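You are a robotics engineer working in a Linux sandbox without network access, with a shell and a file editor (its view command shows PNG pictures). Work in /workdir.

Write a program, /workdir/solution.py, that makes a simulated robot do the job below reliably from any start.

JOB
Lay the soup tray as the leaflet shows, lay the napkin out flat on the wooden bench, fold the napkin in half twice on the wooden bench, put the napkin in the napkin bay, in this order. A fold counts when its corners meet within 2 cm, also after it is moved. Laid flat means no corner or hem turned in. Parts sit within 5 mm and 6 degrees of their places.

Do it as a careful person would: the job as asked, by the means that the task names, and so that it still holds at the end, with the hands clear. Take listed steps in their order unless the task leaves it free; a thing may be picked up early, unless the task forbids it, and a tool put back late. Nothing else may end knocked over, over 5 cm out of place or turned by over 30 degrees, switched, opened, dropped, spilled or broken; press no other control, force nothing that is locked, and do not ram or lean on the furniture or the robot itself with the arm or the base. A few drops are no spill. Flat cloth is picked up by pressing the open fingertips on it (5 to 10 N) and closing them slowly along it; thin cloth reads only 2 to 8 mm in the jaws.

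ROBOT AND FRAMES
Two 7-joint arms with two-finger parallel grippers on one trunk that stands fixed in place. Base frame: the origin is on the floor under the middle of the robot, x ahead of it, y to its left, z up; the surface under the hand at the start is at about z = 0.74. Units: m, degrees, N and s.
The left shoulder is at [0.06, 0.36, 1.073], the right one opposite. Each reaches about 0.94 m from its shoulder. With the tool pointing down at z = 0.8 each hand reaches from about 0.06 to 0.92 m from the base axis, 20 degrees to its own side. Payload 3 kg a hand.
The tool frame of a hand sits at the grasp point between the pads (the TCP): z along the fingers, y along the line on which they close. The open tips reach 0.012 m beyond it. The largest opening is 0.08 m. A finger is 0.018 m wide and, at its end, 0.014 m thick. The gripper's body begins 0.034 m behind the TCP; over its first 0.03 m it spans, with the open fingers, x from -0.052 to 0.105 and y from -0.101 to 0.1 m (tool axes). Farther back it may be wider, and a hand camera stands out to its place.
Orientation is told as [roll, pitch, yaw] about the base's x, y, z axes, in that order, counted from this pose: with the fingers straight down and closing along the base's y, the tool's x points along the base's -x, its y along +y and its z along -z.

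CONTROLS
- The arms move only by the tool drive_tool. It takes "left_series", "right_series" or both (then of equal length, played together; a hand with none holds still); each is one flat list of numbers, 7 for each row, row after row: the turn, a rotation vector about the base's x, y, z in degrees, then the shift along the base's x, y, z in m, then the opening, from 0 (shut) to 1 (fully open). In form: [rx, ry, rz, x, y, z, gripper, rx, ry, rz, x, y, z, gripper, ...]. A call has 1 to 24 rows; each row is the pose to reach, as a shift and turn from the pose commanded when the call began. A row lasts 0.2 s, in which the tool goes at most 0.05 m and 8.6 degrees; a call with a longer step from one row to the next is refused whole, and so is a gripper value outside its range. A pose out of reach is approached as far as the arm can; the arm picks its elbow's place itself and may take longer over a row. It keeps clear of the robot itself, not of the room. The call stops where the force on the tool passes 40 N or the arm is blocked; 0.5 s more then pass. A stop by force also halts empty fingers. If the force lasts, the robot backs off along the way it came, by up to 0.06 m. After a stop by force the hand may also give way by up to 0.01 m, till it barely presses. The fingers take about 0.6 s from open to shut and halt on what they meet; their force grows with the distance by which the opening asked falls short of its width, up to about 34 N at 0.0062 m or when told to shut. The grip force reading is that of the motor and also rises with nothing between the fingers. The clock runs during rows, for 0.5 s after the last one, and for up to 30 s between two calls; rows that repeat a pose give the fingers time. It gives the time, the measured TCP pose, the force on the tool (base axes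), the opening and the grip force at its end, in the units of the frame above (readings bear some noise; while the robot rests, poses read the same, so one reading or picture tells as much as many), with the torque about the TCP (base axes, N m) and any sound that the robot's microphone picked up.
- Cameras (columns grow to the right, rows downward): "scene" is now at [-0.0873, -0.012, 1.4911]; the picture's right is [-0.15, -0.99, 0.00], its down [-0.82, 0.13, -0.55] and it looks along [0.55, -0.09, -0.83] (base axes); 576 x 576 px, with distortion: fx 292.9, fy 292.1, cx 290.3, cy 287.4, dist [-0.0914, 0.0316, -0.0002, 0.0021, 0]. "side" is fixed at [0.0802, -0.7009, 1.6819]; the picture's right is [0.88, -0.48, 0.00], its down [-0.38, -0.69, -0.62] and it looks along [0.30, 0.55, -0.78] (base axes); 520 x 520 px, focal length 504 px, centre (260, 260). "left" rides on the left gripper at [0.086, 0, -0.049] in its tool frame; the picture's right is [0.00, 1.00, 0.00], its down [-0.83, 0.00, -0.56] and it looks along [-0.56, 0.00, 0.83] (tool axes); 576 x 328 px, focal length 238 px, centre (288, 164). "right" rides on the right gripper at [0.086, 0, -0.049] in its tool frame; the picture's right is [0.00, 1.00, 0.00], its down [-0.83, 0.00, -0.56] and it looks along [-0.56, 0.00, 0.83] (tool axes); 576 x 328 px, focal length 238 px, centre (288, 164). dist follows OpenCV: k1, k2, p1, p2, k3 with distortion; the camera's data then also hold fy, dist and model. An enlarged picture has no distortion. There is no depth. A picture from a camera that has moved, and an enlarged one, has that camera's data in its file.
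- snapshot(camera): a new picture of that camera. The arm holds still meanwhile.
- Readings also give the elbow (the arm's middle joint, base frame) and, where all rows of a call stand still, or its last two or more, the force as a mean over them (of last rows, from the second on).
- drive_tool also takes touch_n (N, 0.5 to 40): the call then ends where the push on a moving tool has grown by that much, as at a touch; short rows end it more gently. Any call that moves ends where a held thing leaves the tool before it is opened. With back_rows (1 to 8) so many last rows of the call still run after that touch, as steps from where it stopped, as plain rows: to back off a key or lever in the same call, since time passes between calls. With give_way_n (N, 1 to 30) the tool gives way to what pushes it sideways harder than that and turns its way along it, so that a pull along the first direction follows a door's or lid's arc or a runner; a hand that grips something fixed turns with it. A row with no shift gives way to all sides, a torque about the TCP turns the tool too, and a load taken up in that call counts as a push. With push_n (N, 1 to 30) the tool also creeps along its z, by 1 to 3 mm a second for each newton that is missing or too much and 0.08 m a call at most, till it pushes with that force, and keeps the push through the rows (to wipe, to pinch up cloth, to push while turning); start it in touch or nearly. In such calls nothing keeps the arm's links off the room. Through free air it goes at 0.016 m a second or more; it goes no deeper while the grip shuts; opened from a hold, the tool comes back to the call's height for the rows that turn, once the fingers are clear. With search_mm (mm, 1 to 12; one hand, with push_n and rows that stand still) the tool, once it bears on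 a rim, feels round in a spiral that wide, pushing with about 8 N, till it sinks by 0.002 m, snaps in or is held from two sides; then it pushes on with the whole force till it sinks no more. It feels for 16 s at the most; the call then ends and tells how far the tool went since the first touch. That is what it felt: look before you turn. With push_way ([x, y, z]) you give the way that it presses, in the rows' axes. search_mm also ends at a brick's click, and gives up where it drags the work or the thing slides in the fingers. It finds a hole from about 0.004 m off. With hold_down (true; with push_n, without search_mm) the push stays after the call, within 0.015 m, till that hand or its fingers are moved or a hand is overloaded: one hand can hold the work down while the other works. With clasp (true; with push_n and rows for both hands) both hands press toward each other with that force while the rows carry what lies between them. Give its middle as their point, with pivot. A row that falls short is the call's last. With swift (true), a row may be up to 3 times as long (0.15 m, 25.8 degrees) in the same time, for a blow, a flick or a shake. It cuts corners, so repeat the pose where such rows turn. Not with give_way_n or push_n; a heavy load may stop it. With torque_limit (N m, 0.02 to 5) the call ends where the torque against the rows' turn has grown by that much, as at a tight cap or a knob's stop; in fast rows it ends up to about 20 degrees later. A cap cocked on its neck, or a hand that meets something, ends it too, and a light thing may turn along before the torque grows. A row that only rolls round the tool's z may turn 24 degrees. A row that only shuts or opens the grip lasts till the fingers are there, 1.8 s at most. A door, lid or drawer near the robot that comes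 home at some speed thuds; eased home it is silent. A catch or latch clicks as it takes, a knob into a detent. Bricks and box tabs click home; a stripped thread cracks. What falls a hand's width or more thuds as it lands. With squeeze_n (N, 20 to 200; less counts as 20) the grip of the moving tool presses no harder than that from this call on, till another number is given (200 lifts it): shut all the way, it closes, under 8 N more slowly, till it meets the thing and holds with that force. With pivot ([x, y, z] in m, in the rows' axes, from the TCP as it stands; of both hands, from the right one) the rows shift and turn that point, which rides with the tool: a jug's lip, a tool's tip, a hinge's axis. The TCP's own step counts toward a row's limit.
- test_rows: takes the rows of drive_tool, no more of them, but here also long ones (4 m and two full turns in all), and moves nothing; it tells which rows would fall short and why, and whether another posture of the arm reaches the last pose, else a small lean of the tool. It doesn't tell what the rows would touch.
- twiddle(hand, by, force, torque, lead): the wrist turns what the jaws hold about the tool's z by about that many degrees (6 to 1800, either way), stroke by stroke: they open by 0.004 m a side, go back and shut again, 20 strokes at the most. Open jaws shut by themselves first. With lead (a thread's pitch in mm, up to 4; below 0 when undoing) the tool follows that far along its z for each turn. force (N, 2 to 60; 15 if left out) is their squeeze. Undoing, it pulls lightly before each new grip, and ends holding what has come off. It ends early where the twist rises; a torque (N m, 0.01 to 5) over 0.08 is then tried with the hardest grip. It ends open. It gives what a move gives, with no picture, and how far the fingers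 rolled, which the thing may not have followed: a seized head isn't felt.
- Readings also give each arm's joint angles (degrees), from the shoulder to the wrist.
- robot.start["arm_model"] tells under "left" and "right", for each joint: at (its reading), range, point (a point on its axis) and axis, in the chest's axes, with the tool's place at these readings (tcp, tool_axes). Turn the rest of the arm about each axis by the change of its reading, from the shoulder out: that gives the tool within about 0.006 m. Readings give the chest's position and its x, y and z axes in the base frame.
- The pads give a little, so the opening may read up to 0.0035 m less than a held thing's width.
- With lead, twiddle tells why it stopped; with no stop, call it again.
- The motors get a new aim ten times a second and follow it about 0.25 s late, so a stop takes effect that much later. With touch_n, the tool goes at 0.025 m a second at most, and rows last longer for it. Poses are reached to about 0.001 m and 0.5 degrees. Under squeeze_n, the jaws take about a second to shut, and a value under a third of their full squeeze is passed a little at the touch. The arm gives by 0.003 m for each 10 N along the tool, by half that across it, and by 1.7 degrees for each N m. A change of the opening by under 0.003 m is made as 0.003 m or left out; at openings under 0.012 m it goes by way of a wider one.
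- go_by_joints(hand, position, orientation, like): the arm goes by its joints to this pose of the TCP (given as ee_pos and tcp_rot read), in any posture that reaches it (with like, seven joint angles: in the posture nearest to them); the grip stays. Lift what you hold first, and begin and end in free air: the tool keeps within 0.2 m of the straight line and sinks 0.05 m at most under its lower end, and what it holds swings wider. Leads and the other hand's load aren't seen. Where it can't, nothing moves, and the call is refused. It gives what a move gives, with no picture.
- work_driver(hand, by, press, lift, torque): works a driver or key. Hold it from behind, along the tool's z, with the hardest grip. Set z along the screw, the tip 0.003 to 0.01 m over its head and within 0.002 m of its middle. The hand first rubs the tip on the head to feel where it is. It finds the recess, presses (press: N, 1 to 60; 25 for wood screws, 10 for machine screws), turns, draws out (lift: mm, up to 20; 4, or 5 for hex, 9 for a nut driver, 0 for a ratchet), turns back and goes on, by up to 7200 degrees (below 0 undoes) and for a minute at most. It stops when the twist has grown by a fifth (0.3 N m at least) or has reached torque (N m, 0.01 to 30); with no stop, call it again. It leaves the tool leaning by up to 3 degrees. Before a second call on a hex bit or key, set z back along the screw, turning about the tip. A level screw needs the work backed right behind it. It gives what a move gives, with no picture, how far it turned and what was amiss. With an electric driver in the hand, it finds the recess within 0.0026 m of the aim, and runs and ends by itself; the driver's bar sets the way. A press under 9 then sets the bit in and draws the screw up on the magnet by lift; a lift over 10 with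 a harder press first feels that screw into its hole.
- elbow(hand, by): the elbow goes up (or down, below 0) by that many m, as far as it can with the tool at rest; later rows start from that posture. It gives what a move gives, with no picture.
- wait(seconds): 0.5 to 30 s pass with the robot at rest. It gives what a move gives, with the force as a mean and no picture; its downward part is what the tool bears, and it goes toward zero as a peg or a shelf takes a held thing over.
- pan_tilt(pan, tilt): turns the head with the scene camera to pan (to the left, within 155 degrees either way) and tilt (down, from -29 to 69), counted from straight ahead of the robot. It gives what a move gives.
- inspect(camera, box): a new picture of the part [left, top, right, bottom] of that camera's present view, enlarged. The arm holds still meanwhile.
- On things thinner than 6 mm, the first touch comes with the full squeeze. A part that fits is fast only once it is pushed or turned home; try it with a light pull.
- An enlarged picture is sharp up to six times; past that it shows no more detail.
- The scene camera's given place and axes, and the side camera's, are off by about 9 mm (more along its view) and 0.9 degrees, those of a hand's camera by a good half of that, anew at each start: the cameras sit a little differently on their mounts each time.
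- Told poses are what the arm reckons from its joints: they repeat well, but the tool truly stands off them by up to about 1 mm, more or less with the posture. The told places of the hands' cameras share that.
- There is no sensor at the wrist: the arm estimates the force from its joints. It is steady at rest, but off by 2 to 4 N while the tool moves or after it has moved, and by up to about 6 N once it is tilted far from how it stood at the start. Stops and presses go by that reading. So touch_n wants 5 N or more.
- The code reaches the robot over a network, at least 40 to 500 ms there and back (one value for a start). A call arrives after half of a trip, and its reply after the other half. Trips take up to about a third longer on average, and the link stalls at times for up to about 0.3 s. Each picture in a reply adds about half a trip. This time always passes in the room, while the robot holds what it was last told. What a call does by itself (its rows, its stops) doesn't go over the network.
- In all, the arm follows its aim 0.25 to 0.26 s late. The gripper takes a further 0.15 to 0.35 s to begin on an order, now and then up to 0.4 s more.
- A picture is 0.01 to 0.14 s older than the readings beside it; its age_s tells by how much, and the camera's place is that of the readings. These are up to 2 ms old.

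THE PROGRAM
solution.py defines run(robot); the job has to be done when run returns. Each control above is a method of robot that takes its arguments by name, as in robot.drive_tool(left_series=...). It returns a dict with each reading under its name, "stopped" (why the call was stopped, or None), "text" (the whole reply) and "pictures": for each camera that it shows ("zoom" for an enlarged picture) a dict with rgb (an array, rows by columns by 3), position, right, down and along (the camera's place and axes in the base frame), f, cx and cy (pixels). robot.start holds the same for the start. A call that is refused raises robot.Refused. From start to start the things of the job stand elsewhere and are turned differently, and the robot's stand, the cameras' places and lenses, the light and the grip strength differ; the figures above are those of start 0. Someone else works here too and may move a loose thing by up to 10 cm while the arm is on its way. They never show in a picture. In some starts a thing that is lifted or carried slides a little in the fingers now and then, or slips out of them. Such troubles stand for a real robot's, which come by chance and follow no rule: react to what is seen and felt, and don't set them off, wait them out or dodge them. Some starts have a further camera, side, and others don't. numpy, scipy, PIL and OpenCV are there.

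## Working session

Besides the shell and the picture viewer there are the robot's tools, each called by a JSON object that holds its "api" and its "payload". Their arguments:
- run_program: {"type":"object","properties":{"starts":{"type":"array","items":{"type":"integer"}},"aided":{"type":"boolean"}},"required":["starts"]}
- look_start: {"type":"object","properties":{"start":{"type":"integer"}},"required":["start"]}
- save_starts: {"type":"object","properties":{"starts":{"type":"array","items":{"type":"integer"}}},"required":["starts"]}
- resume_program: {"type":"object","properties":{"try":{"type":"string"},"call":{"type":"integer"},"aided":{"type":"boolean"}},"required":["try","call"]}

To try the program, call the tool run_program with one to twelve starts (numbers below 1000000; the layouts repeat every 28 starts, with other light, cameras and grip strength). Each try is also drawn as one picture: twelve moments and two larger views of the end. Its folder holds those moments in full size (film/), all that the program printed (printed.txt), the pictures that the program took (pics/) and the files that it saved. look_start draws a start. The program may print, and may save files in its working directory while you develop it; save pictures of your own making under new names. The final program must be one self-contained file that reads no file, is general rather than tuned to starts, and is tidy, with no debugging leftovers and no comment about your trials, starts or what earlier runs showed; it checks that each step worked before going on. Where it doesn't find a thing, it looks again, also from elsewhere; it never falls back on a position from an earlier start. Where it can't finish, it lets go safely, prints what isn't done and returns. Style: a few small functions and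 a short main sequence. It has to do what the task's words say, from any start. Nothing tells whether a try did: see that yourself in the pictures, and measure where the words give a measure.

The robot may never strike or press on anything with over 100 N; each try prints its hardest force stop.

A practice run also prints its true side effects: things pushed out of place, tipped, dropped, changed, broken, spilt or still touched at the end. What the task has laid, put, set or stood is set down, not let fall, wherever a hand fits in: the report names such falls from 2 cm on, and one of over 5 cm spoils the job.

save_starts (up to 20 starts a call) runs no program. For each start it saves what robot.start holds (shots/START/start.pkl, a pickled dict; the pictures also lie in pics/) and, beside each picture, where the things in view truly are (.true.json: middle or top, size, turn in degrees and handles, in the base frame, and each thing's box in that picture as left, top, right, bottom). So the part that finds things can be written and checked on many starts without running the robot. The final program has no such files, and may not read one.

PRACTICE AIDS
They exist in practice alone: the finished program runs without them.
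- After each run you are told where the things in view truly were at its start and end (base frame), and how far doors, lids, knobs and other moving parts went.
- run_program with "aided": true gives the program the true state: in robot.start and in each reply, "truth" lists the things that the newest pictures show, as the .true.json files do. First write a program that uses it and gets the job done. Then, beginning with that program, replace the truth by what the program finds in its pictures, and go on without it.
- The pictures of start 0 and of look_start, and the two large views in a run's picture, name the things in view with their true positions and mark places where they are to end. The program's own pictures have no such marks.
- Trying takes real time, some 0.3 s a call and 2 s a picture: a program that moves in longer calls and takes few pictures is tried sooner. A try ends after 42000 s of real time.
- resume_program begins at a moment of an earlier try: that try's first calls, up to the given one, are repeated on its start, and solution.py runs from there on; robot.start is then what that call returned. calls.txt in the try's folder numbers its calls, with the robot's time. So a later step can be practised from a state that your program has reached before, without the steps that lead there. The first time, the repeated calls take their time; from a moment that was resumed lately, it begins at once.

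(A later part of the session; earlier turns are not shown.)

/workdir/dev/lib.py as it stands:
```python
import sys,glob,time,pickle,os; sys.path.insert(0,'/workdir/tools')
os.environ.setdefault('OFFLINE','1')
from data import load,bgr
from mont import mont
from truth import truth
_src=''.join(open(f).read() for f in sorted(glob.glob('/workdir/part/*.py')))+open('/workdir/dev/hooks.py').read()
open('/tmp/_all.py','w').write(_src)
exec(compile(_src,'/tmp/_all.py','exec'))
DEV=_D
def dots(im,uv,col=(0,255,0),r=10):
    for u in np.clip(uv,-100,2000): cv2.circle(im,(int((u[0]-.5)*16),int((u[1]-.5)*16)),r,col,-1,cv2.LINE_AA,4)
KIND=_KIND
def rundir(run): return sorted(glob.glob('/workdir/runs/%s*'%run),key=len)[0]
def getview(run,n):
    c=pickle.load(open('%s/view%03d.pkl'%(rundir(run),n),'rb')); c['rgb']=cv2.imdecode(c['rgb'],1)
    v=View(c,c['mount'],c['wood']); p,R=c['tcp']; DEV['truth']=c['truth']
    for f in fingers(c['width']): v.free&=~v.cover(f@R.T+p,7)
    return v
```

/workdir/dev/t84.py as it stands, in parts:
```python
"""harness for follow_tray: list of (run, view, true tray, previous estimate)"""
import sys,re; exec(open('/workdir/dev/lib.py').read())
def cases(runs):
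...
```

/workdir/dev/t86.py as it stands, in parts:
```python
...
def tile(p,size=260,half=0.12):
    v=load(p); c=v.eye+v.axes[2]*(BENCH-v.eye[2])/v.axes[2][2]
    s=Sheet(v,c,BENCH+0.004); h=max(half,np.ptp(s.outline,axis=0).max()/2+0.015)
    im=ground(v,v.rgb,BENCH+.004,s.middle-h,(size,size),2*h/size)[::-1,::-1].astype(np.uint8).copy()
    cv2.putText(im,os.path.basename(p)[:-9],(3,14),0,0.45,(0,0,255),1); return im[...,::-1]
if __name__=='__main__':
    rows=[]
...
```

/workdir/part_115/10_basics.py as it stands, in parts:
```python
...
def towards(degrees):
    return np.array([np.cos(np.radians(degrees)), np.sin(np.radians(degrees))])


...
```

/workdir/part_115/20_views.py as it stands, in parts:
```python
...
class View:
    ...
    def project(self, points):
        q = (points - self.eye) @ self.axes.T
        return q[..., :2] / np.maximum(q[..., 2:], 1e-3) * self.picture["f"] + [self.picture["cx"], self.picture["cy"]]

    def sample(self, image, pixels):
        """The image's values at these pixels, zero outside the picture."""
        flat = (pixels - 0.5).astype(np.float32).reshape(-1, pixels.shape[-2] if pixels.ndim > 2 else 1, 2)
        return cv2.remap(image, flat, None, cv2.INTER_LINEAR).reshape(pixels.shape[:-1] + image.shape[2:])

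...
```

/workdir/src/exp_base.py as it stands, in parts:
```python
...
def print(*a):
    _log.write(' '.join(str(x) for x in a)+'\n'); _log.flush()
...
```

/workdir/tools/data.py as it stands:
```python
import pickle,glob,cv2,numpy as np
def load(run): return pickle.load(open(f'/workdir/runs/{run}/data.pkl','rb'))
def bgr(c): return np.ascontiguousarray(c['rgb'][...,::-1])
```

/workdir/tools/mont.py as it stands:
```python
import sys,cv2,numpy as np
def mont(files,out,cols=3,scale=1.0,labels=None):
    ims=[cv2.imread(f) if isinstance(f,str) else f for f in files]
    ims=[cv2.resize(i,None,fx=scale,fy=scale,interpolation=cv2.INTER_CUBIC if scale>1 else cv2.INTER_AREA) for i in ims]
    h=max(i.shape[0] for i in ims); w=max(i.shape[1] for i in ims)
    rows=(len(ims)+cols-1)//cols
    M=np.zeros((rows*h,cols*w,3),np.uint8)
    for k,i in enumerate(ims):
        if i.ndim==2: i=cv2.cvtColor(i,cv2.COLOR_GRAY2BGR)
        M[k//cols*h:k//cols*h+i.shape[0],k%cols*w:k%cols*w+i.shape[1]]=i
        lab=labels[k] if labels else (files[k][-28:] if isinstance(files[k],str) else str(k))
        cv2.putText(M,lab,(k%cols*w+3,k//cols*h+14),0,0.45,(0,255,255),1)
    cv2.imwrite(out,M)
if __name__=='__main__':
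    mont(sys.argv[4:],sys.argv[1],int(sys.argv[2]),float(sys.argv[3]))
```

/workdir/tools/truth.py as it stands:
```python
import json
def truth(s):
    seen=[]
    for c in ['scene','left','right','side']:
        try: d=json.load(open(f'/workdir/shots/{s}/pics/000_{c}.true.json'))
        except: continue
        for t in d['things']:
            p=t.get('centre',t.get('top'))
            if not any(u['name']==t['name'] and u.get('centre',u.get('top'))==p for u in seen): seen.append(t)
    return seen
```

View /workdir/view/a.png

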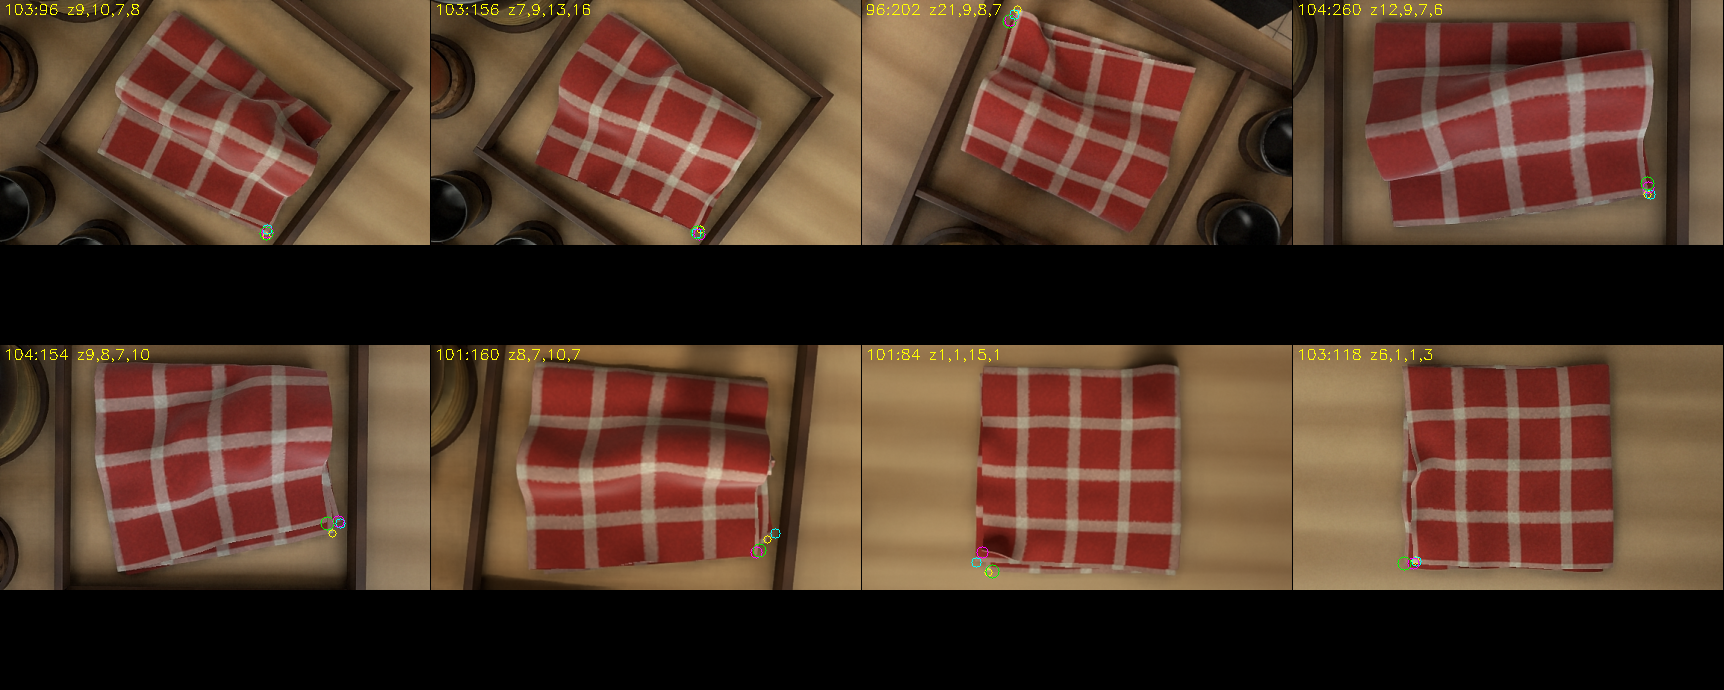

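```bash
cd /workdir; sed -i 's/return im\[...,::-1\]$/return im[...,::-1].copy()/' dev/t86.py; python dev/t86.py 114 118 122 123
```

```text
(no output)
```

View /workdir/view/a.png

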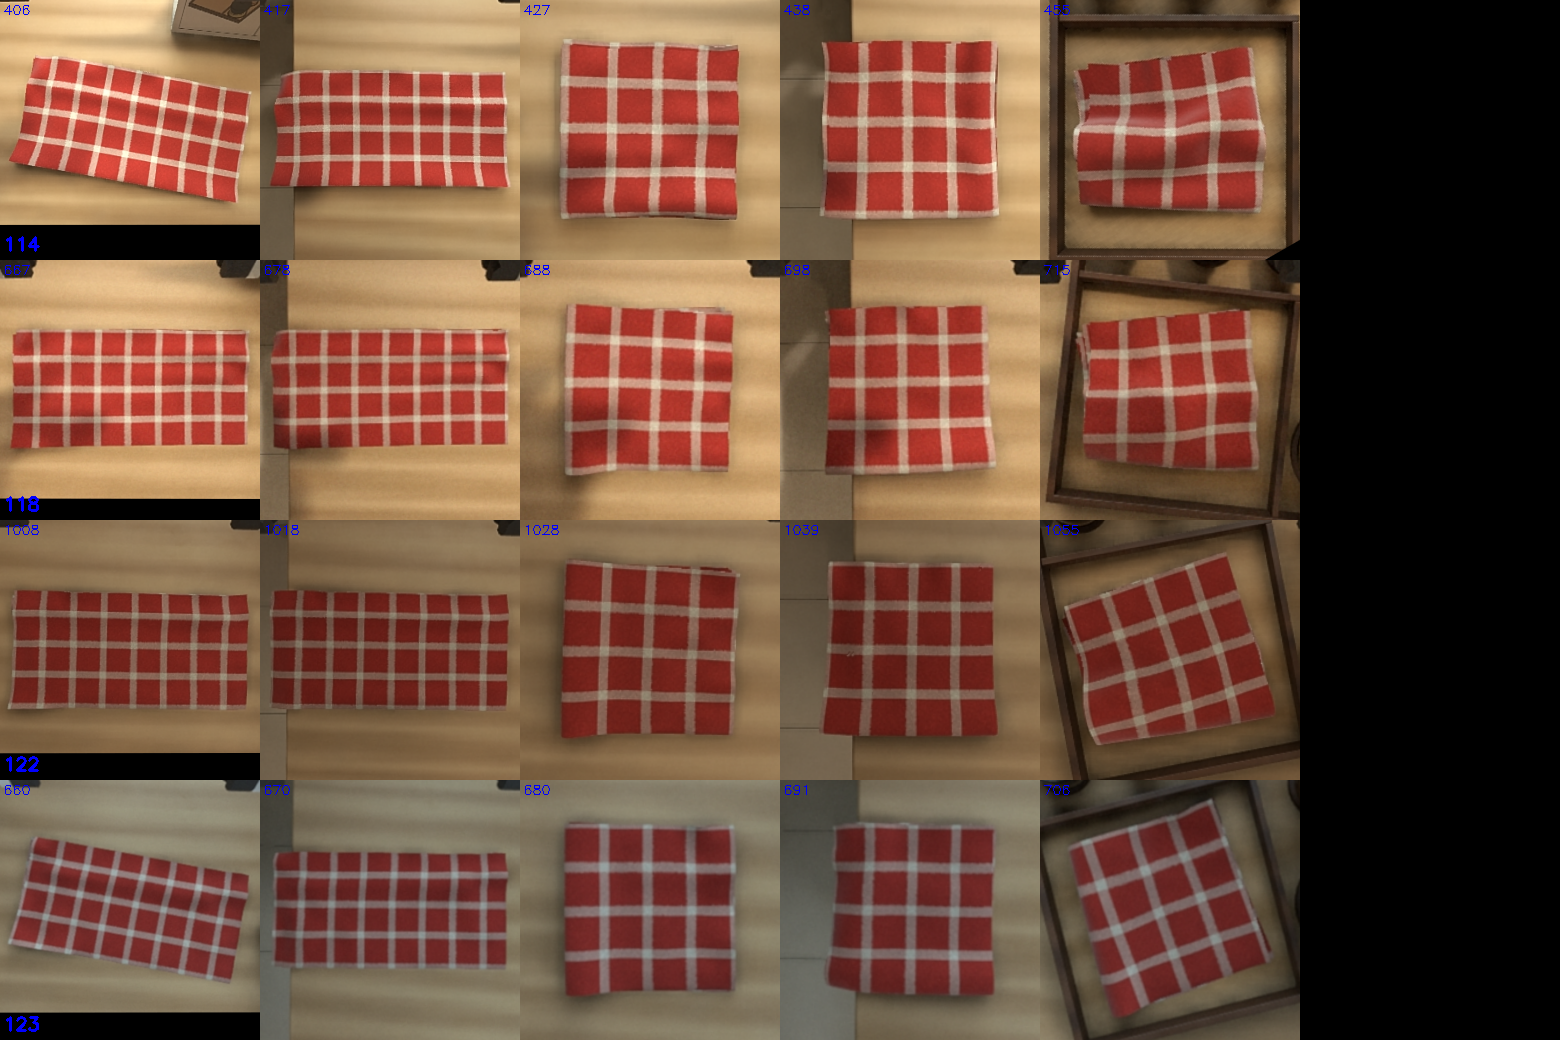

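```bash
cd /workdir; cat > dev/t87.py <<'EOF'
"""corner offsets at the stages of the bay transfer: (out, to corner side, z) of each corner from the bottom one"""
import sys,re,glob,ast,numpy as np,itertools
def K_of(l):
    m=re.search(r'K (\[\[.*\]\])',l); return None if not m else np.array(ast.literal_eval(m[1]),float)
gap=lambda K: 0 if K is None else max(np.linalg.norm(a-b) for a,b in itertools.combinations(K,2))
out=[]
for r in sys.argv[1:]:
  for d in sorted(glob.glob('/workdir/runs/%s_start*/log.txt'%r)):
    st=None
    for l in open(d,errors='ignore'):
        if l.startswith('STAGE 2'): st={'q':K_of(l)}
        elif l.startswith('STAGE 0'): st=None
        elif st is not None:
            if l.startswith('  face'): st['face']=K_of(l); st['w']=l.split()[1]
            if l.startswith('bay '): m=re.match(r'bay \((\S+) (\S+)\)',l); st['way']=float(m[1])%360; st['tilt']=m[2]
            if l.startswith('  over bay'): st['over']=K_of(l)
            if l.startswith('  in bay'): st['in']=K_of(l)
            if l.startswith('  open'): st['open']=K_of(l)
            if l.startswith(' sheet') and 'open' in st: st['mid']=np.array([float(x) for x in re.search(r'\[(\S+) (\S+)\]',l).groups()])*1000
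            if l.startswith('STAGE 3') and 'way' in st and K_of(l) is not None:
                K=st['end']=K_of(l); w=np.radians(st['way']); o=np.array([np.cos(w),np.sin(w),0]); s=np.array([o[1],-o[0],0]); sg=np.sign((K.mean(0)[:2]-st['mid'])@s[:2]); s*=sg
                f=lambda K:'-' if K is None else ' '.join('%d,%d,%d'%((k-K.mean(0))@o,(k-K.mean(0))@s,k[2]-746) for k in K)
                print(d.split('/')[-2].replace('_start','_'),'w%.0f t%s s%d'%(st['way'],st['tilt'],sg),[int(gap(st.get(k))) for k in('q','face','over','in','open','end')],*(('| in',f(st.get('in')),'| end',f(K)) if gap(K)>=15 else ()))
                st=None
EOF
python dev/t87.py 110 112 113; ls runs | sed 's/_.*//' | uniq | tail -16 | tr '\n' ' '; ls dev/*lab* 
```

```text
112_61 w85 t40 s1 [14, 15, 12, 20, 12, 9]
112_61 w85 t40 s1 [9, 22, 42, 35, 17, 11]
112_63 w84 t40 s1 [4, 24, 22, 31, 14, 9]
112_67 w14 t26 s1 [8, 18, 36, 29, 14, 11]
112_70 w82 t40 s1 [19, 18, 19, 20, 14, 10]
112_74 w92 t40 s1 [14, 18, 27, 33, 25, 12]
112_74 w92 t40 s1 [18, 41, 44, 45, 39, 18] | in -6,-3,25 8,3,54 6,0,56 -8,0,70 | end 3,-4,1 1,0,6 0,1,7 -5,1,16
112_77 w10 t18 s1 [9, 18, 28, 25, 15, 11]
112_77 w280 t18 s1 [21, 30, 28, 31, 22, 22] | in 6,8,43 -7,-12,61 0,2,47 1,1,54 | end 2,8,2 -2,-11,11 -5,2,3 5,0,2
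112_78 w17 t0 s1 [24, 25, 28, 25, 26, 26] | in -8,-9,44 -7,-3,45 2,11,49 14,1,39 | end -6,-11,7 -4,-4,5 5,10,1 4,5,1
112_80 w98 t40 s1 [12, 19, 20, 29, 17, 8]
112_82 w97 t40 s1 [17, 21, 26, 30, 22, 16] | in -3,2,63 -11,-7,66 11,2,49 2,2,57 | end -1,3,2 -6,0,13 5,-2,1 2,0,1
113_100 w90 t40 s1 [13, 14, 13, 14, 14, 12]
113_100 w90 t40 s1 [13, 12, 17, 17, 19, 14]
113_101 w83 t40 s1 [22, 22, 21, 20, 32, 26] | in 4,0,64 1,6,58 -12,0,60 6,-5,59 | end 7,-2,2 -1,8,2 -13,0,14 8,-6,1
113_101 w83 t40 s1 [11, 12, 9, 11, 20, 18] | in 0,-1,52 3,-3,53 -4,3,51 0,1,48 | end 1,-2,2 6,-7,1 -5,5,4 -2,4,1
113_103 w84 t40 s1 [10, 15, 14, 16, 9, 6]
113_103 w84 t40 s1 [18, 16, 18, 22, 21, 9]
113_104 w90 t40 s1 [10, 13, 14, 19, 10, 10]
113_104 w90 t40 s1 [7, 11, 14, 18, 7, 9]
113_104 w90 t40 s1 [9, 28, 27, 29, 19, 8]
113_85 w92 t40 s1 [8, 12, 15, 14, 14, 9]
113_87 w93 t40 s1 [7, 13, 14, 14, 9, 11]
113_87 w93 t40 s1 [11, 21, 27, 31, 21, 5]
113_88 w90 t40 s1 [11, 23, 22, 22, 11, 16] | in -12,1,63 4,-1,50 2,-1,50 5,1,50 | end -7,3,6 5,-5,1 0,-1,2 0,3,2
113_90 w84 t40 s1 [11, 18, 19, 20, 22, 15] | in 6,0,59 -2,2,63 -9,0,69 5,-3,56 | end 3,-1,1 -1,3,10 -4,4,9 3,-6,1
113_92 w103 t40 s1 [10, 18, 17, 21, 16, 8]
113_92 w103 t40 s1 [7, 15, 18, 16, 19, 9]
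113_92 w103 t40 s1 [11, 14, 13, 15, 24, 16] | in 1,0,56 5,-4,54 -6,4,58 -1,0,65 | end 0,0,3 4,-5,1 -6,6,4 1,0,7
113_94 w102 t40 s1 [9, 10, 9, 11, 7, 8]
113_94 w102 t40 s1 [10, 12, 11, 12, 10, 10]
113_96 w275 t33 s1 [9, 20, 16, 22, 28, 17] | in -2,-4,65 -2,6,59 -1,1,58 6,-2,45 | end -4,3,15 0,2,3 1,-2,2 2,-3,1
100 101 102 103 104 105 106 107 108 109 110 111 112 113 114 115 dev/labelled.pkl
```

```bash
cd /workdir; ls -t dev/*.py | head -42 | tr '\n' ' '; echo; ls -d runs/09[5-9]* runs/10[0-9]* runs/110* | sed 's/runs\///' | tr '\n' ' '; echo; grep -l -i -E "stroke|pat\b|def pat" dev/*.py; cat dev/cloth_run.py | cut -c1-220 | head -30; cat > /tmp/z.py <<'EOF'
import re
s=open('/workdir/dev/t87.py').read().replace("*(('| in',f(st.get('in')),'| end',f(K)) if gap(K)>=15 else ())","f(K)").replace("[int(gap(st.get(k))) for k in('q','face','over','in','open','end')]","[int(gap(st.get(k))) for k in('q','end')]")
exec(s)
EOF
python /tmp/z.py 103 104 112 113
```

```text
dev/t87.py dev/t86.py dev/judge.py dev/cal_run.py dev/t85.py dev/t84.py dev/t83.py dev/full_run.py dev/t82.py dev/t81.py dev/t80.py dev/t77.py dev/t76.py dev/t75.py dev/t74.py dev/t73.py dev/t72.py dev/t71.py dev/t70.py dev/t69.py dev/t68.py dev/t67.py dev/t66.py dev/t65.py dev/t64.py dev/t63.py dev/t62.py dev/t61.py dev/t60.py dev/t59.py dev/t58.py dev/t57.py dev/t56.py dev/cloth_run.py dev/t55.py dev/t54.py dev/t53.py dev/plan5.py dev/hooks.py dev/t52.py dev/t51.py dev/t50.py 
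095_start24 095_start25 095_start26 095_start27 095_start32 095_start38 095_start39 095_start41 095_start46 095_start49 095_start50 095_start51 096_start27 097_start27 098_start27 099_start27 100_start27 101_start25 101_start32 101_start33 101_start35 101_start39 101_start40 101_start41 101_start43 101_start44 101_start46 101_start48 101_start50 102_start1 103_start25 103_start32 103_start33 103_start35 103_start39 103_start40 103_start41 103_start44 103_start46 103_start48 103_start49 103_start50 104_start40 105_start40 106_start49 107_start49 108_start33 109_start33 110_start33 
import re as _re
def start_no(robot):
    m=_re.search(r'start(\d+)',_os.getcwd())
    key=tuple(np.round(robot.start['left_ee_pos'],3))
    return int(m[1]) if m else _STARTS.get(key,0)
def setup(robot):
    _D['watch']=True
    bench=Bench(Arms(robot))
    robot.pan_tilt(pan=22,tilt=52)
    bench.rest("right"); bench.find_tray("left"); bench.find_edges(); bench.rest("left")
    bench.find_tray("right"); bench.find_leaflet(); bench.travel("right",*STANDBY)
    for step in LAYING: bench.pieces.append(place_of(bench,step))
    _pickle.dump(dict(tray=bench.tray,leaflet=bench.leaflet,front=bench.front,left=bench.left,mount=bench.arms.mount,wood=bench.arms.wood),open('bench.pkl','wb'))
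    return bench
_look=look_at_napkin
def look_at_napkin(bench,xy,span=0.42):
    sheet=_look(bench,xy,span)
    if span<0.35 and sheet.share<0.6:
        p=sheet.view.project(np.c_[sheet.outline,np.full(len(sheet.outline),BENCH+.005)]); a,b=p.min(0)-12,p.max(0)+12
        with contextlib.suppress(Exception): bench.arms.look('left',[int(max(a[0],0)),int(max(a[1],0)),int(min(b[0],576)),int(min(b[1],328))]); note('  zoom',_D['n'])
    return sheet
def run(robot):
    global PLEAT,FOOT
    s=start_no(robot); note('start',s,_os.getcwd())
    _D['limit']=1250; _D['snaps']=('in bay',)
    bench=setup(robot)
    try:
        while _D['sim']<_D['limit']-330: serve_napkin(bench); note('DONE')
    except Unfinished as trouble: note('UNFINISHED',trouble)
    except Exception:
103_25 w275 t0 s1 [4, 6] 0,1,1 0,0,1 0,-2,6 -1,0,3
103_32 w90 t40 s1 [17, 29] -1,4,22 -12,-12,0 8,3,1 6,5,1
103_33 w85 t40 s1 [10, 11] 0,4,1 -1,0,11 0,-3,1 0,-2,2
103_33 w85 t40 s1 [11, 8] 0,4,2 -2,0,8 3,0,1 0,-3,3
103_40 w275 t33 s1 [34, 40] 12,2,2 12,1,1 1,-4,24 -27,1,3
103_40 w275 t33 s1 [33, 38] 6,5,5 3,7,3 4,9,12 -14,-22,8
103_41 w266 t33 s1 [57, 38] -6,-9,31 -4,14,1 4,-3,2 5,-2,1
103_44 w91 t40 s1 [13, 15] -3,5,7 -2,4,2 2,-3,3 4,-6,1
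103_46 w91 t40 s1 [11, 6] 0,0,1 0,-1,2 1,3,3 -2,-2,5
103_48 w90 t40 s1 [26, 22] 6,2,2 4,0,1 2,3,7 -14,-5,5
103_49 w280 t18 s1 [48, 22] 6,4,1 4,-2,2 1,-9,5 -12,7,1
103_49 w280 t18 s1 [7, 7] 2,2,2 0,0,1 -1,-3,5 0,0,3
112_61 w85 t40 s1 [14, 9] -3,0,8 -2,1,7 3,0,2 2,-1,1
112_61 w85 t40 s1 [9, 11] -3,0,7 -2,4,5 5,0,1 1,-5,1
112_63 w84 t40 s1 [4, 9] 3,0,1 -2,1,2 -4,1,3 3,-2,1
112_67 w14 t26 s1 [8, 11] -4,-2,6 3,-1,1 4,-1,1 -2,5,6
112_70 w82 t40 s1 [19, 10] 3,2,1 -2,-4,6 -3,3,5 2,0,2
112_74 w92 t40 s1 [14, 12] 2,-3,1 4,1,2 -1,3,3 -5,0,10
112_74 w92 t40 s1 [18, 18] 3,-4,1 1,0,6 0,1,7 -5,1,16
112_77 w10 t18 s1 [9, 11] 2,0,1 0,2,9 -5,-2,7 2,0,1
112_77 w280 t18 s1 [21, 22] 2,8,2 -2,-11,11 -5,2,3 5,0,2
112_78 w17 t0 s1 [24, 26] -6,-11,7 -4,-4,5 5,10,1 4,5,1
112_80 w98 t40 s1 [12, 8] -1,3,4 0,1,3 1,0,1 0,-4,6
112_82 w97 t40 s1 [17, 16] -1,3,2 -6,0,13 5,-2,1 2,0,1
113_100 w90 t40 s1 [13, 12] -1,0,3 -5,0,10 3,0,1 3,0,2
113_100 w90 t40 s1 [13, 14] -4,3,4 3,-6,1 3,-3,1 -2,6,2
113_101 w83 t40 s1 [22, 26] 7,-2,2 -1,8,2 -13,0,14 8,-6,1
113_101 w83 t40 s1 [11, 18] 1,-2,2 6,-7,1 -5,5,4 -2,4,1
113_103 w84 t40 s1 [10, 6] 1,2,3 -2,-3,4 0,0,1 0,0,2
113_103 w84 t40 s1 [18, 9] 1,-1,1 0,2,3 1,0,7 -2,0,10
113_104 w90 t40 s1 [10, 10] -1,5,3 4,-1,2 3,-2,1 -5,-1,4
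113_104 w90 t40 s1 [7, 9] -3,-3,4 0,5,2 2,2,1 1,-3,1
113_104 w90 t40 s1 [9, 8] -1,2,6 1,2,3 0,-1,1 0,-3,0
113_85 w92 t40 s1 [8, 9] 1,-3,3 0,5,2 -2,2,5 0,-3,1
113_87 w93 t40 s1 [7, 11] 0,4,3 0,-2,4 1,-6,3 -1,4,6
113_87 w93 t40 s1 [11, 5] 0,1,5 0,0,6 0,-2,1 0,1,4
113_88 w90 t40 s1 [11, 16] -7,3,6 5,-5,1 0,-1,2 0,3,2
113_90 w84 t40 s1 [11, 15] 3,-1,1 -1,3,10 -4,4,9 3,-6,1
113_92 w103 t40 s1 [10, 8] -1,3,3 -4,-2,4 3,-2,1 2,0,3
113_92 w103 t40 s1 [7, 9] 1,1,2 0,3,2 -1,0,10 0,-4,1
113_92 w103 t40 s1 [11, 16] 0,0,3 4,-5,1 -6,6,4 1,0,7
113_94 w102 t40 s1 [9, 8] -1,2,1 0,-5,1 -1,0,5 3,1,1
113_94 w102 t40 s1 [10, 10] 0,1,1 -2,-5,0 -1,1,3 3,2,1
113_96 w275 t33 s1 [9, 17] -4,3,15 0,2,3 1,-2,2 2,-3,1
```

```bash
cd /workdir; cat > dev/t88.py <<'EOF'
"""bay cases with corner zooms"""
import sys,re,ast; exec(open('/workdir/dev/lib.py').read())
gap=lambda K: max(np.linalg.norm(a-b) for a,b in itertools.combinations(K,2))
def cases(runs):
  out=[]
  for r in runs:
    for d in sorted(glob.glob('/workdir/runs/%s_start*/log.txt'%r)):
      for l in open(d,errors='ignore'):
        if m:=re.match(r' sheet v(\d+) .*?\[(\S+) (\S+)\]',l): last=int(m[1]); mid=np.array([float(m[2]),float(m[3])])
        if m:=re.match(r'bay \((\S+) (\S+)\)',l): way=float(m[1])
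        if m:=re.match(r'  cornerzoom (\d+) .*K (\[\[.*\]\])',l): out.append(dict(run=d.split('/')[-2],wide=last,zoom=int(m[1]),K=np.array(ast.literal_eval(m[2]))/1000,way=way,mid=mid))
  return sorted(out,key=lambda c:-gap(c['K']))
if __name__=='__main__':
  T=[]
  for c in cases(['103','112','113']):
    K=c['K']
    if gap(K)>0.045: continue
    v=getview(c['run'],c['zoom']); o=towards(c['way']); s=towards(c['way']-90); s=s*np.sign((K.mean(0)[:2]-c['mid'])@s); N=200
    g=np.linspace(-0.07,0.03,N); P=K.mean(0)[:2]+g[None,:,None]*s+g[::-1,None,None]*o
    im=v.sample(v.rgb,v.project(np.dstack([P,np.full((N,N),0.750)]))); im=np.uint8(np.clip(im*200/np.percentile(im,95),0,255))[...,::-1].copy()
    for k in K:
        q=v.eye+(k-v.eye)*(0.750-v.eye[2])/(k[2]-v.eye[2]); q=q[:2]-K.mean(0)[:2]
        cv2.circle(im,(int((q@s+.07)*2000),int((.03-q@o)*2000)),2+int((k[2]-.746)*300),(0,255,0),1)
    cv2.putText(im,'%s:%d g%d'%(c['run'].replace('_start','_'),c['zoom'],1000*gap(K)),(2,195),0,0.45,(0,255,255),1); T.append(im)
  T=(T+[T[0]*0]*40)[:40]; cv2.imwrite('/workdir/view/a.png',np.vstack([np.hstack(T[i:i+8]) for i in range(0,40,8)]))
EOF
OFFLINE=2 python dev/t88.py
```

```text
(no output)
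```

View /workdir/view/a.png

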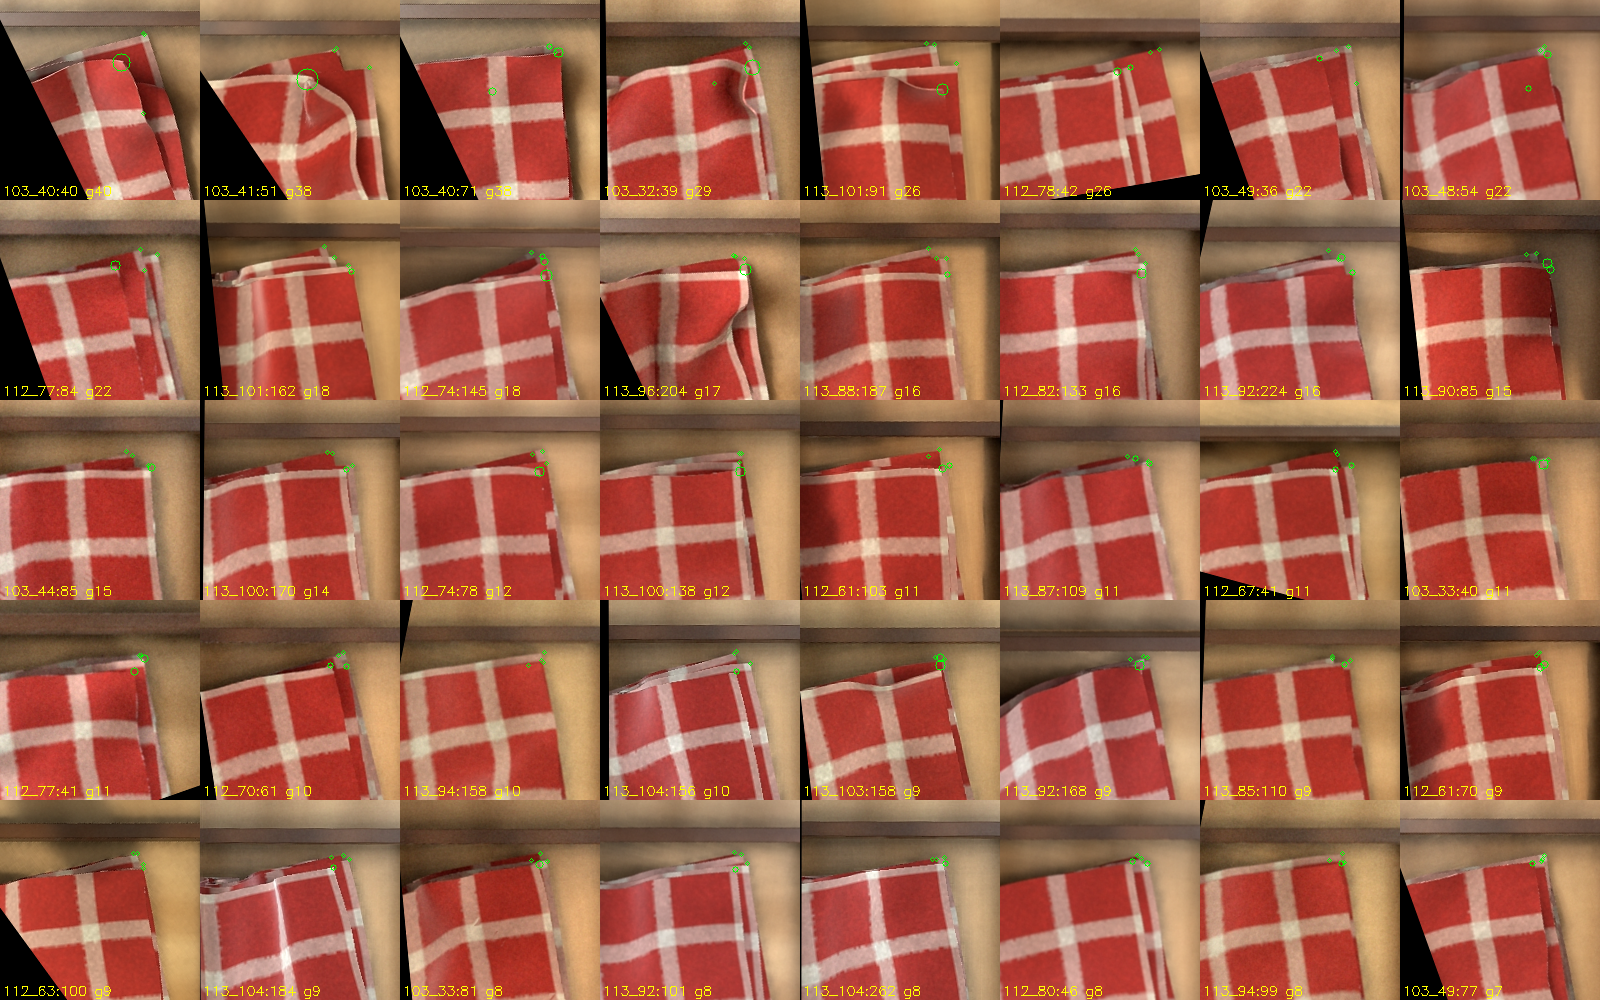

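```bash
cd /workdir; cat > dev/t89.py <<'EOF'
"""per-layer offsets (out, sideways, z) from the bottom layer's corner, after fold 2 and in the bay"""
import sys,re,glob,ast,numpy as np,itertools
np.set_printoptions(suppress=True,precision=1,linewidth=200)
def K_of(l):
    m=re.search(r'K (\[\[.*\]\])',l); return None if not m else np.array(ast.literal_eval(m[1]),float)
R=[]
for r in sys.argv[1:]:
  for d in sorted(glob.glob('/workdir/runs/%s_start*/log.txt'%r)):
    st={}
    for l in open(d,errors='ignore'):
        if l.startswith('STAGE 0'): st={}
        if m:=re.match(r' sheet .*?\[(\S+) (\S+)\]',l): mid=np.array([float(m[1]),float(m[2])])*1000
        if l.startswith('  draped'): st['dr']=K_of(l)
        if l.startswith('  hang'): st['hang']=K_of(l)
        if l.startswith('STAGE 1'): st['s']=K_of(l); st['smid']=mid
        if l.startswith('STAGE 2'): st['q']=K_of(l); st['qmid']=mid
        if l.startswith('bay '): st['way']=float(re.match(r'bay \((\S+)',l)[1]); st['tilt']=l.split()[2]
        if l.startswith('  in bay'): st['in']=K_of(l)
        if l.startswith('STAGE 3') and 'way' in st and K_of(l) is not None and st.get('q') is not None:
            S=st['s']; sg=np.sign(S[:,0].mean()-st['smid'][0]); left=np.argsort(-S[:,1])[:2]; right=np.argsort(-S[:,1])[2:]
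            H=st['hang']; up=lambda p:(p[np.argsort(-sg*H[p,0])])   # the half that faces the open side lies below
            r0,r1=up(right); l0,l1=up(left); order=[r0,r1,l1,l0]
            fr=lambda K,o,s:np.c_[(K[order]-K[order[0]])[1:,:2]@o,(K[order]-K[order[0]])[1:,:2]@s,(K[order]-K[order[0]])[1:,2]].ravel()
            K=K_of(l); w=np.radians(st['way']); o=np.array([np.cos(w),np.sin(w)]); s=np.array([o[1],-o[0]]); s*=np.sign((K.mean(0)[:2]-mid)@s)
            a=fr(st['q'],np.array([sg,0]),np.array([0,-1])); b=fr(K,o,s); R.append((a,b)); print(d.split('/')[-2].replace('_start','_'),int(sg),a.astype(int),b.astype(int))
R=np.array(R); print('q mean',R[:,0].mean(0),'sd',R[:,0].std(0)); print('end mean',R[:,1].mean(0),'sd',R[:,1].std(0)); D=R[:,1]-R[:,0]; print('change',D.mean(0),'sd',D.std(0))
print('corr',[round(np.corrcoef(R[:,0,k],R[:,1,k])[0,1],2) for k in range(9)])
EOF
python dev/t89.py 113 | sed 's/  */ /g'; python dev/t89.py 112 | tail -4; for s in 112 113 114 115 116 117 118 119 120 121 122 123; do echo -n "$s:"; awk '{ if ($4=="snapshot" && p) {n++; t+=$2-p}; p=$2 } END {printf "%.2f ", t/n}' runs/115_start$s/calls.txt; done
```

```text
113_100 1 [-3 2 0 -3 -8 9 -2 -3 2] [ 0 0 -1 -8 -1 8 -4 -1 1]
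113_100 1 [ -4 1 0 -11 6 4 -9 10 1] [ 0 -2 0 -8 6 3 -6 9 1]
113_101 1 [ -1 -3 0 -18 0 14 -8 9 0] [ 0 -4 -1 -21 3 12 -9 11 0]
113_101 1 [ 2 0 -1 -3 4 -1 -7 6 2] [ 5 -4 -1 -4 7 -1 -6 8 2]
113_103 1 [-2 1 0 3 -7 5 4 3 2] [ 0 0 -1 -2 -3 2 1 1 1]
113_103 1 [ -3 -3 -2 0 -11 14 2 -4 2] [ 0 -4 -2 -3 -2 7 0 -2 4]
113_104 1 [-7 5 0 -6 6 1 -7 -4 3] [ 0 -1 -1 -6 6 1 -9 0 2]
113_104 1 [-3 -2 -1 -5 -4 2 -3 3 0] [ 0 -6 0 -5 -5 3 -2 2 1]
113_104 1 [-4 -2 0 -2 3 8 -2 4 0] [ 0 -1 -1 -2 3 5 0 4 2]
113_85 1 [-4 0 -3 -5 5 2 -3 8 -1] [ 0 0 -2 -4 5 2 -2 8 -1]
113_87 1 [2 0 1 2 3 7 3 6 2] [-1 3 1 -3 10 3 -2 10 0]
113_87 1 [-4 1 -6 -1 -8 1 2 -3 0] [ 0 -4 -3 0 -2 2 1 0 1]
113_88 1 [ 3 0 -1 -2 1 9 2 4 -1] [ 5 -3 -1 -8 4 4 0 4 0]
113_90 1 [-1 -3 0 -5 0 10 -3 0 10] [ 0 -4 0 -8 5 8 -5 4 9]
113_92 1 [-4 2 -2 -4 -7 3 0 -1 1] [ 0 -2 -2 -7 -2 1 -4 3 0]
113_92 1 [-4 -4 -1 -1 -3 6 0 1 1] [-1 -6 -1 -2 -2 8 0 1 0]
113_92 1 [ 3 -3 0 -4 4 5 5 0 5] [ 4 -5 -2 -6 6 1 0 1 4]
113_94 1 [2 3 0 3 3 6 8 5 0] [ 0 8 0 -1 5 4 3 6 0]
113_94 1 [-6 -4 -1 -4 1 8 -1 2 1] [-2 -6 -1 -1 0 2 3 1 0]
113_96 1 [-3 0 -1 3 -2 1 -2 6 2] [ 0 0 -1 -6 6 13 -1 4 1]
q mean [-2. -0.5 -0.9 -3.1 -0.7 5.7 -1.1 2.6 1.6] sd [2.9 2.4 1.5 4.8 5.1 4.1 4.4 4.2 2.4]
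end mean [ 0.4 -2.6 -1. -5.7 2.8 4.4 -2.2 4.2 1.4] sd [2.1 3.5 0.9 4.5 4.6 3.7 3.9 4. 2.2]
change [ 2.4 -2.1 -0.1 -2.5 3.5 -1.3 -1.2 1.6 -0.2] sd [2.2 2.8 1. 3.1 2.8 3.8 2.7 1.7 1.1]
corr [np.float64(0.66), np.float64(0.61), np.float64(0.76), np.float64(0.78), np.float64(0.83), np.float64(0.52), np.float64(0.79), np.float64(0.91), np.float64(0.89)]
q mean [-2.7  1.8 -0.9 -3.8 -7.2  7.1 -3.  -2.   2.8] sd [3.1 3.  0.9 2.8 6.1 2.7 3.5 7.2 2. ]
end mean [-0.5 -1.2 -0.8 -7.8 -3.   6.3 -5.7  0.9  3. ] sd [1.7 3.9 1.4 2.6 7.  2.9 2.7 5.6 2.2]
change [ 2.1 -3.1  0.1 -4.   4.1 -0.8 -2.7  2.9  0.2] sd [2.  2.7 1.6 1.4 4.1 2.4 2.2 3.6 0.9]
corr [np.float64(0.81), np.float64(0.72), np.float64(0.13), np.float64(0.87), np.float64(0.81), np.float64(0.63), np.float64(0.77), np.float64(0.87), np.float64(0.91)]
112:0.25 113:0.22 114:0.19 115:0.13 116:0.13 117:0.34 118:0.08 119:0.12 120:0.13 121:0.11 122:0.19 123:0.31 
```

```bash
cd /workdir; grep -n -E "^(edge|STAGE [12]|arc|quarter| sheet|  face|  turned|  open)|  go " runs/113_start101/log.txt | awk '/STAGE 1/{c++} c==1' | head -36 | cut -c1-230
```

```text
630:STAGE 1 t=891 NAP open 0.52 top 0.752 d [306, 9, 298, 5, 303, 301] K [[639, 176, 741], [637, 482, 745], [629, 479, 742], [638, 181, 741]]
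632:  go t=895.5 r=1676   (r [0.4204 -0.5607 1.02] [0.4 0 0] err 0.8 [2 -0.2 -0.4] 0.08 0.1)
633:edge -0.1076 0.5518 [0.6417 0.4827 0.4851 0.4819 0.4822 0.1779 0.6387 0.175]
634:  go t=897.2 r=1678   (l [0.5619 0.4126 0.9101] [-0.2 -0.2 0.1] err 0.9 [2 -0.1 0] 0.0499 0.1)
636:  go t=900.1 r=1680   (l [0.5634 0.4117 0.7655] [0.3 0.2 -0.5] err 1.1 [1 -0.4 0.8] 0.0499 0.1)
637:  go t=902.0 r=1682  {'push_n': 7, 'push_way': [0, 0, -1]} (l [0.5634 0.4118 0.7582] [0.3 0.2 -0.5] err 7.3 [0.5 -1.4 2] 0.0499 0.1)
638:  go t=903.4 r=1686  {'push_n': 9, 'push_way': [0, 0, -1]} (l [0.5634 0.4116 0.7543] [0.2 0.2 -0.5] err 3.9 [0 -0.6 3.7] 0.0499 0)
639:  go t=904.9 r=1690  {'push_n': 9, 'push_way': [0, 0, -1]} (l [0.5636 0.4116 0.7541] [0.1 0.1 -0.6] err 0.3 [-2.1 -0.8 8.3] 0.0499 0)
640:  go t=908.4 r=1703  {'push_n': 7} (l [0.5634 0.5427 0.7542] [0.1 -0.2 0.3] err 0.7 [0.3 -3.9 6.4] 0.0499 0)
641:  go t=910.2 r=1707   (l [0.5615 0.5435 0.9273] [0.1 0.2 0.3] err 3.4 [1.2 -1.7 -1.2] 0.0499 0)
642:  go t=913.5 r=1710   (l [0.6345 0.4602 0.9853] [0 32.4 0.1] err 1.2 [-0.9 -0.6 -2.5] 0.08 0.1)
644: sheet v82 share 0.521 whole 1 [0.5627 0.4566] NAP open 0.51 top 0.751 d [306, 9, 299, 4, 303, 302] K [[641, 306, 741], [636, 612, 735], [628, 609, 734], [640, 310, 741]]
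645:edge 0.0218 0.1293 [0.6406 0.6133 0.4858 0.6101 0.4851 0.3061 0.6399 0.3056]
646:  go t=918.0 r=1713   (l [0.5773 0.6661 0.8463] [-59.9 -0.1 -0.2] err 0.9 [2.2 -3.1 3.9] 0.0701 0.1)
647:  go t=920.2 r=1715   (l [0.5776 0.5877 0.7486] [-60.1 0 -0.3] err 0.7 [3 -0.4 3.3] 0.0701 0)
648:  go t=922.7 r=1722   (l [0.5775 0.6007 0.7489] [-60.1 0.1 0.1] err 0.6 [2.8 -3.1 3.6] 0.0081 0)
649:  go t=924.3 r=1727   (l [0.5783 0.6007 0.7511] [-60 0.1 0] err 2.3 [1.6 -3.1 7.3] 0.0022 26.9)
650:  face (0.0022 0.08) NAP open 0.51 top 0.757 d [307, 9, 300, 3, 303, 304] K [[641, 307, 741], [635, 614, 748], [628, 610, 745], [640, 310, 741]]
651:arc 0
652:  go t=930.3 r=1754   (l [0.5767 0.3258 0.7708] [24.9 0.1 -0.3] err 2.2 [-0.5 2 -0.3] 0.0022 26.6)
653:  turned (0.0022 0.08) NAP open 0.26 top 0.780 d [31, 26, 47, 4, 50, 31] K [[641, 306, 741], [630, 307, 770], [622, 330, 780], [640, 310, 741]]
654:  go t=933.9 r=1767   (l [0.5766 0.3258 0.7708] [24.8 0.1 -0.2] err 0.1 [-0.5 2 -0.4] 0.0462 0)
655:  open (0.0462 0.08) NAP open 0.26 top 0.761 d [14, 21, 27, 4, 28, 16] K [[641, 306, 741], [631, 298, 747], [622, 310, 761], [640, 310, 741]]
656:  go t=936.1 r=1775   (l [0.5765 0.312 0.7997] [24.8 0.1 -0.2] err 0.7 [-1 2.2 -0.8] 0.0462 0)
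657:  go t=938.0 r=1776   (l [0.577 0.3041 0.9287] [25.1 0 -0.3] err 0.9 [-1.2 0.8 -1.5] 0.0462 0)
658:  go t=940.1 r=1778   (l [0.6279 0.3828 0.9129] [-0.2 32.3 -0.2] err 1.1 [0.2 -0.5 -2.4] 0.08 0)
660: sheet v83 share 0.266 whole 1 [0.5636 0.3773] NAP open 0.27 top 0.756 d [12, 19, 22, 3, 23, 14] K [[641, 307, 741], [633, 298, 741], [623, 307, 755], [640, 310, 741]]
663:quarter [0.1586 0.1533 0.1495 0.1531] 0.2658
664:STAGE 2 t=940 NAP open 0.27 top 0.756 d [12, 19, 22, 3, 23, 14] K [[641, 307, 741], [633, 298, 741], [623, 307, 755], [640, 310, 741]]
666:edge -0.2141 92.01 [0.6383 0.3011 0.6425 0.4505 0.4893 0.4558 0.4853 0.3064]
667:  go t=943.9 r=1781   (l [0.5702 0.3786 0.9093] [0.2 0 -45.8] err 0.8 [1.5 -1.4 0.2] 0.0499 0)
669:  go t=947.7 r=1784   (l [0.5701 0.3782 0.7659] [-0.2 0.1 -45.7] err 0.3 [0.4 -0.9 0.6] 0.0499 0.1)
670:  go t=949.6 r=1789  {'push_n': 7, 'push_way': [0, 0, -1]} (l [0.5702 0.3785 0.7578] [-0.2 0.1 -45.7] err 8.1 [0.5 -1.4 1.8] 0.0499 0)
671:  go t=951.0 r=1796  {'push_n': 9, 'push_way': [0, 0, -1]} (l [0.5705 0.3782 0.7551] [0 0.1 -45.7] err 2.7 [-1.3 -1.4 6.9] 0.0499 0)
672:  go t=952.5 r=1804  {'push_n': 9, 'push_way': [0, 0, -1]} (l [0.5706 0.3781 0.7551] [0 0 -45.7] err 0.1 [-0.4 -1.2 8] 0.0499 0)
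673:  go t=958.2 r=1835  {'push_n': 7} (l [0.5715 0.5418 0.7549] [-0.1 0 45.7] err 1.5 [0.9 -3.8 7.4] 0.0499 0)
```

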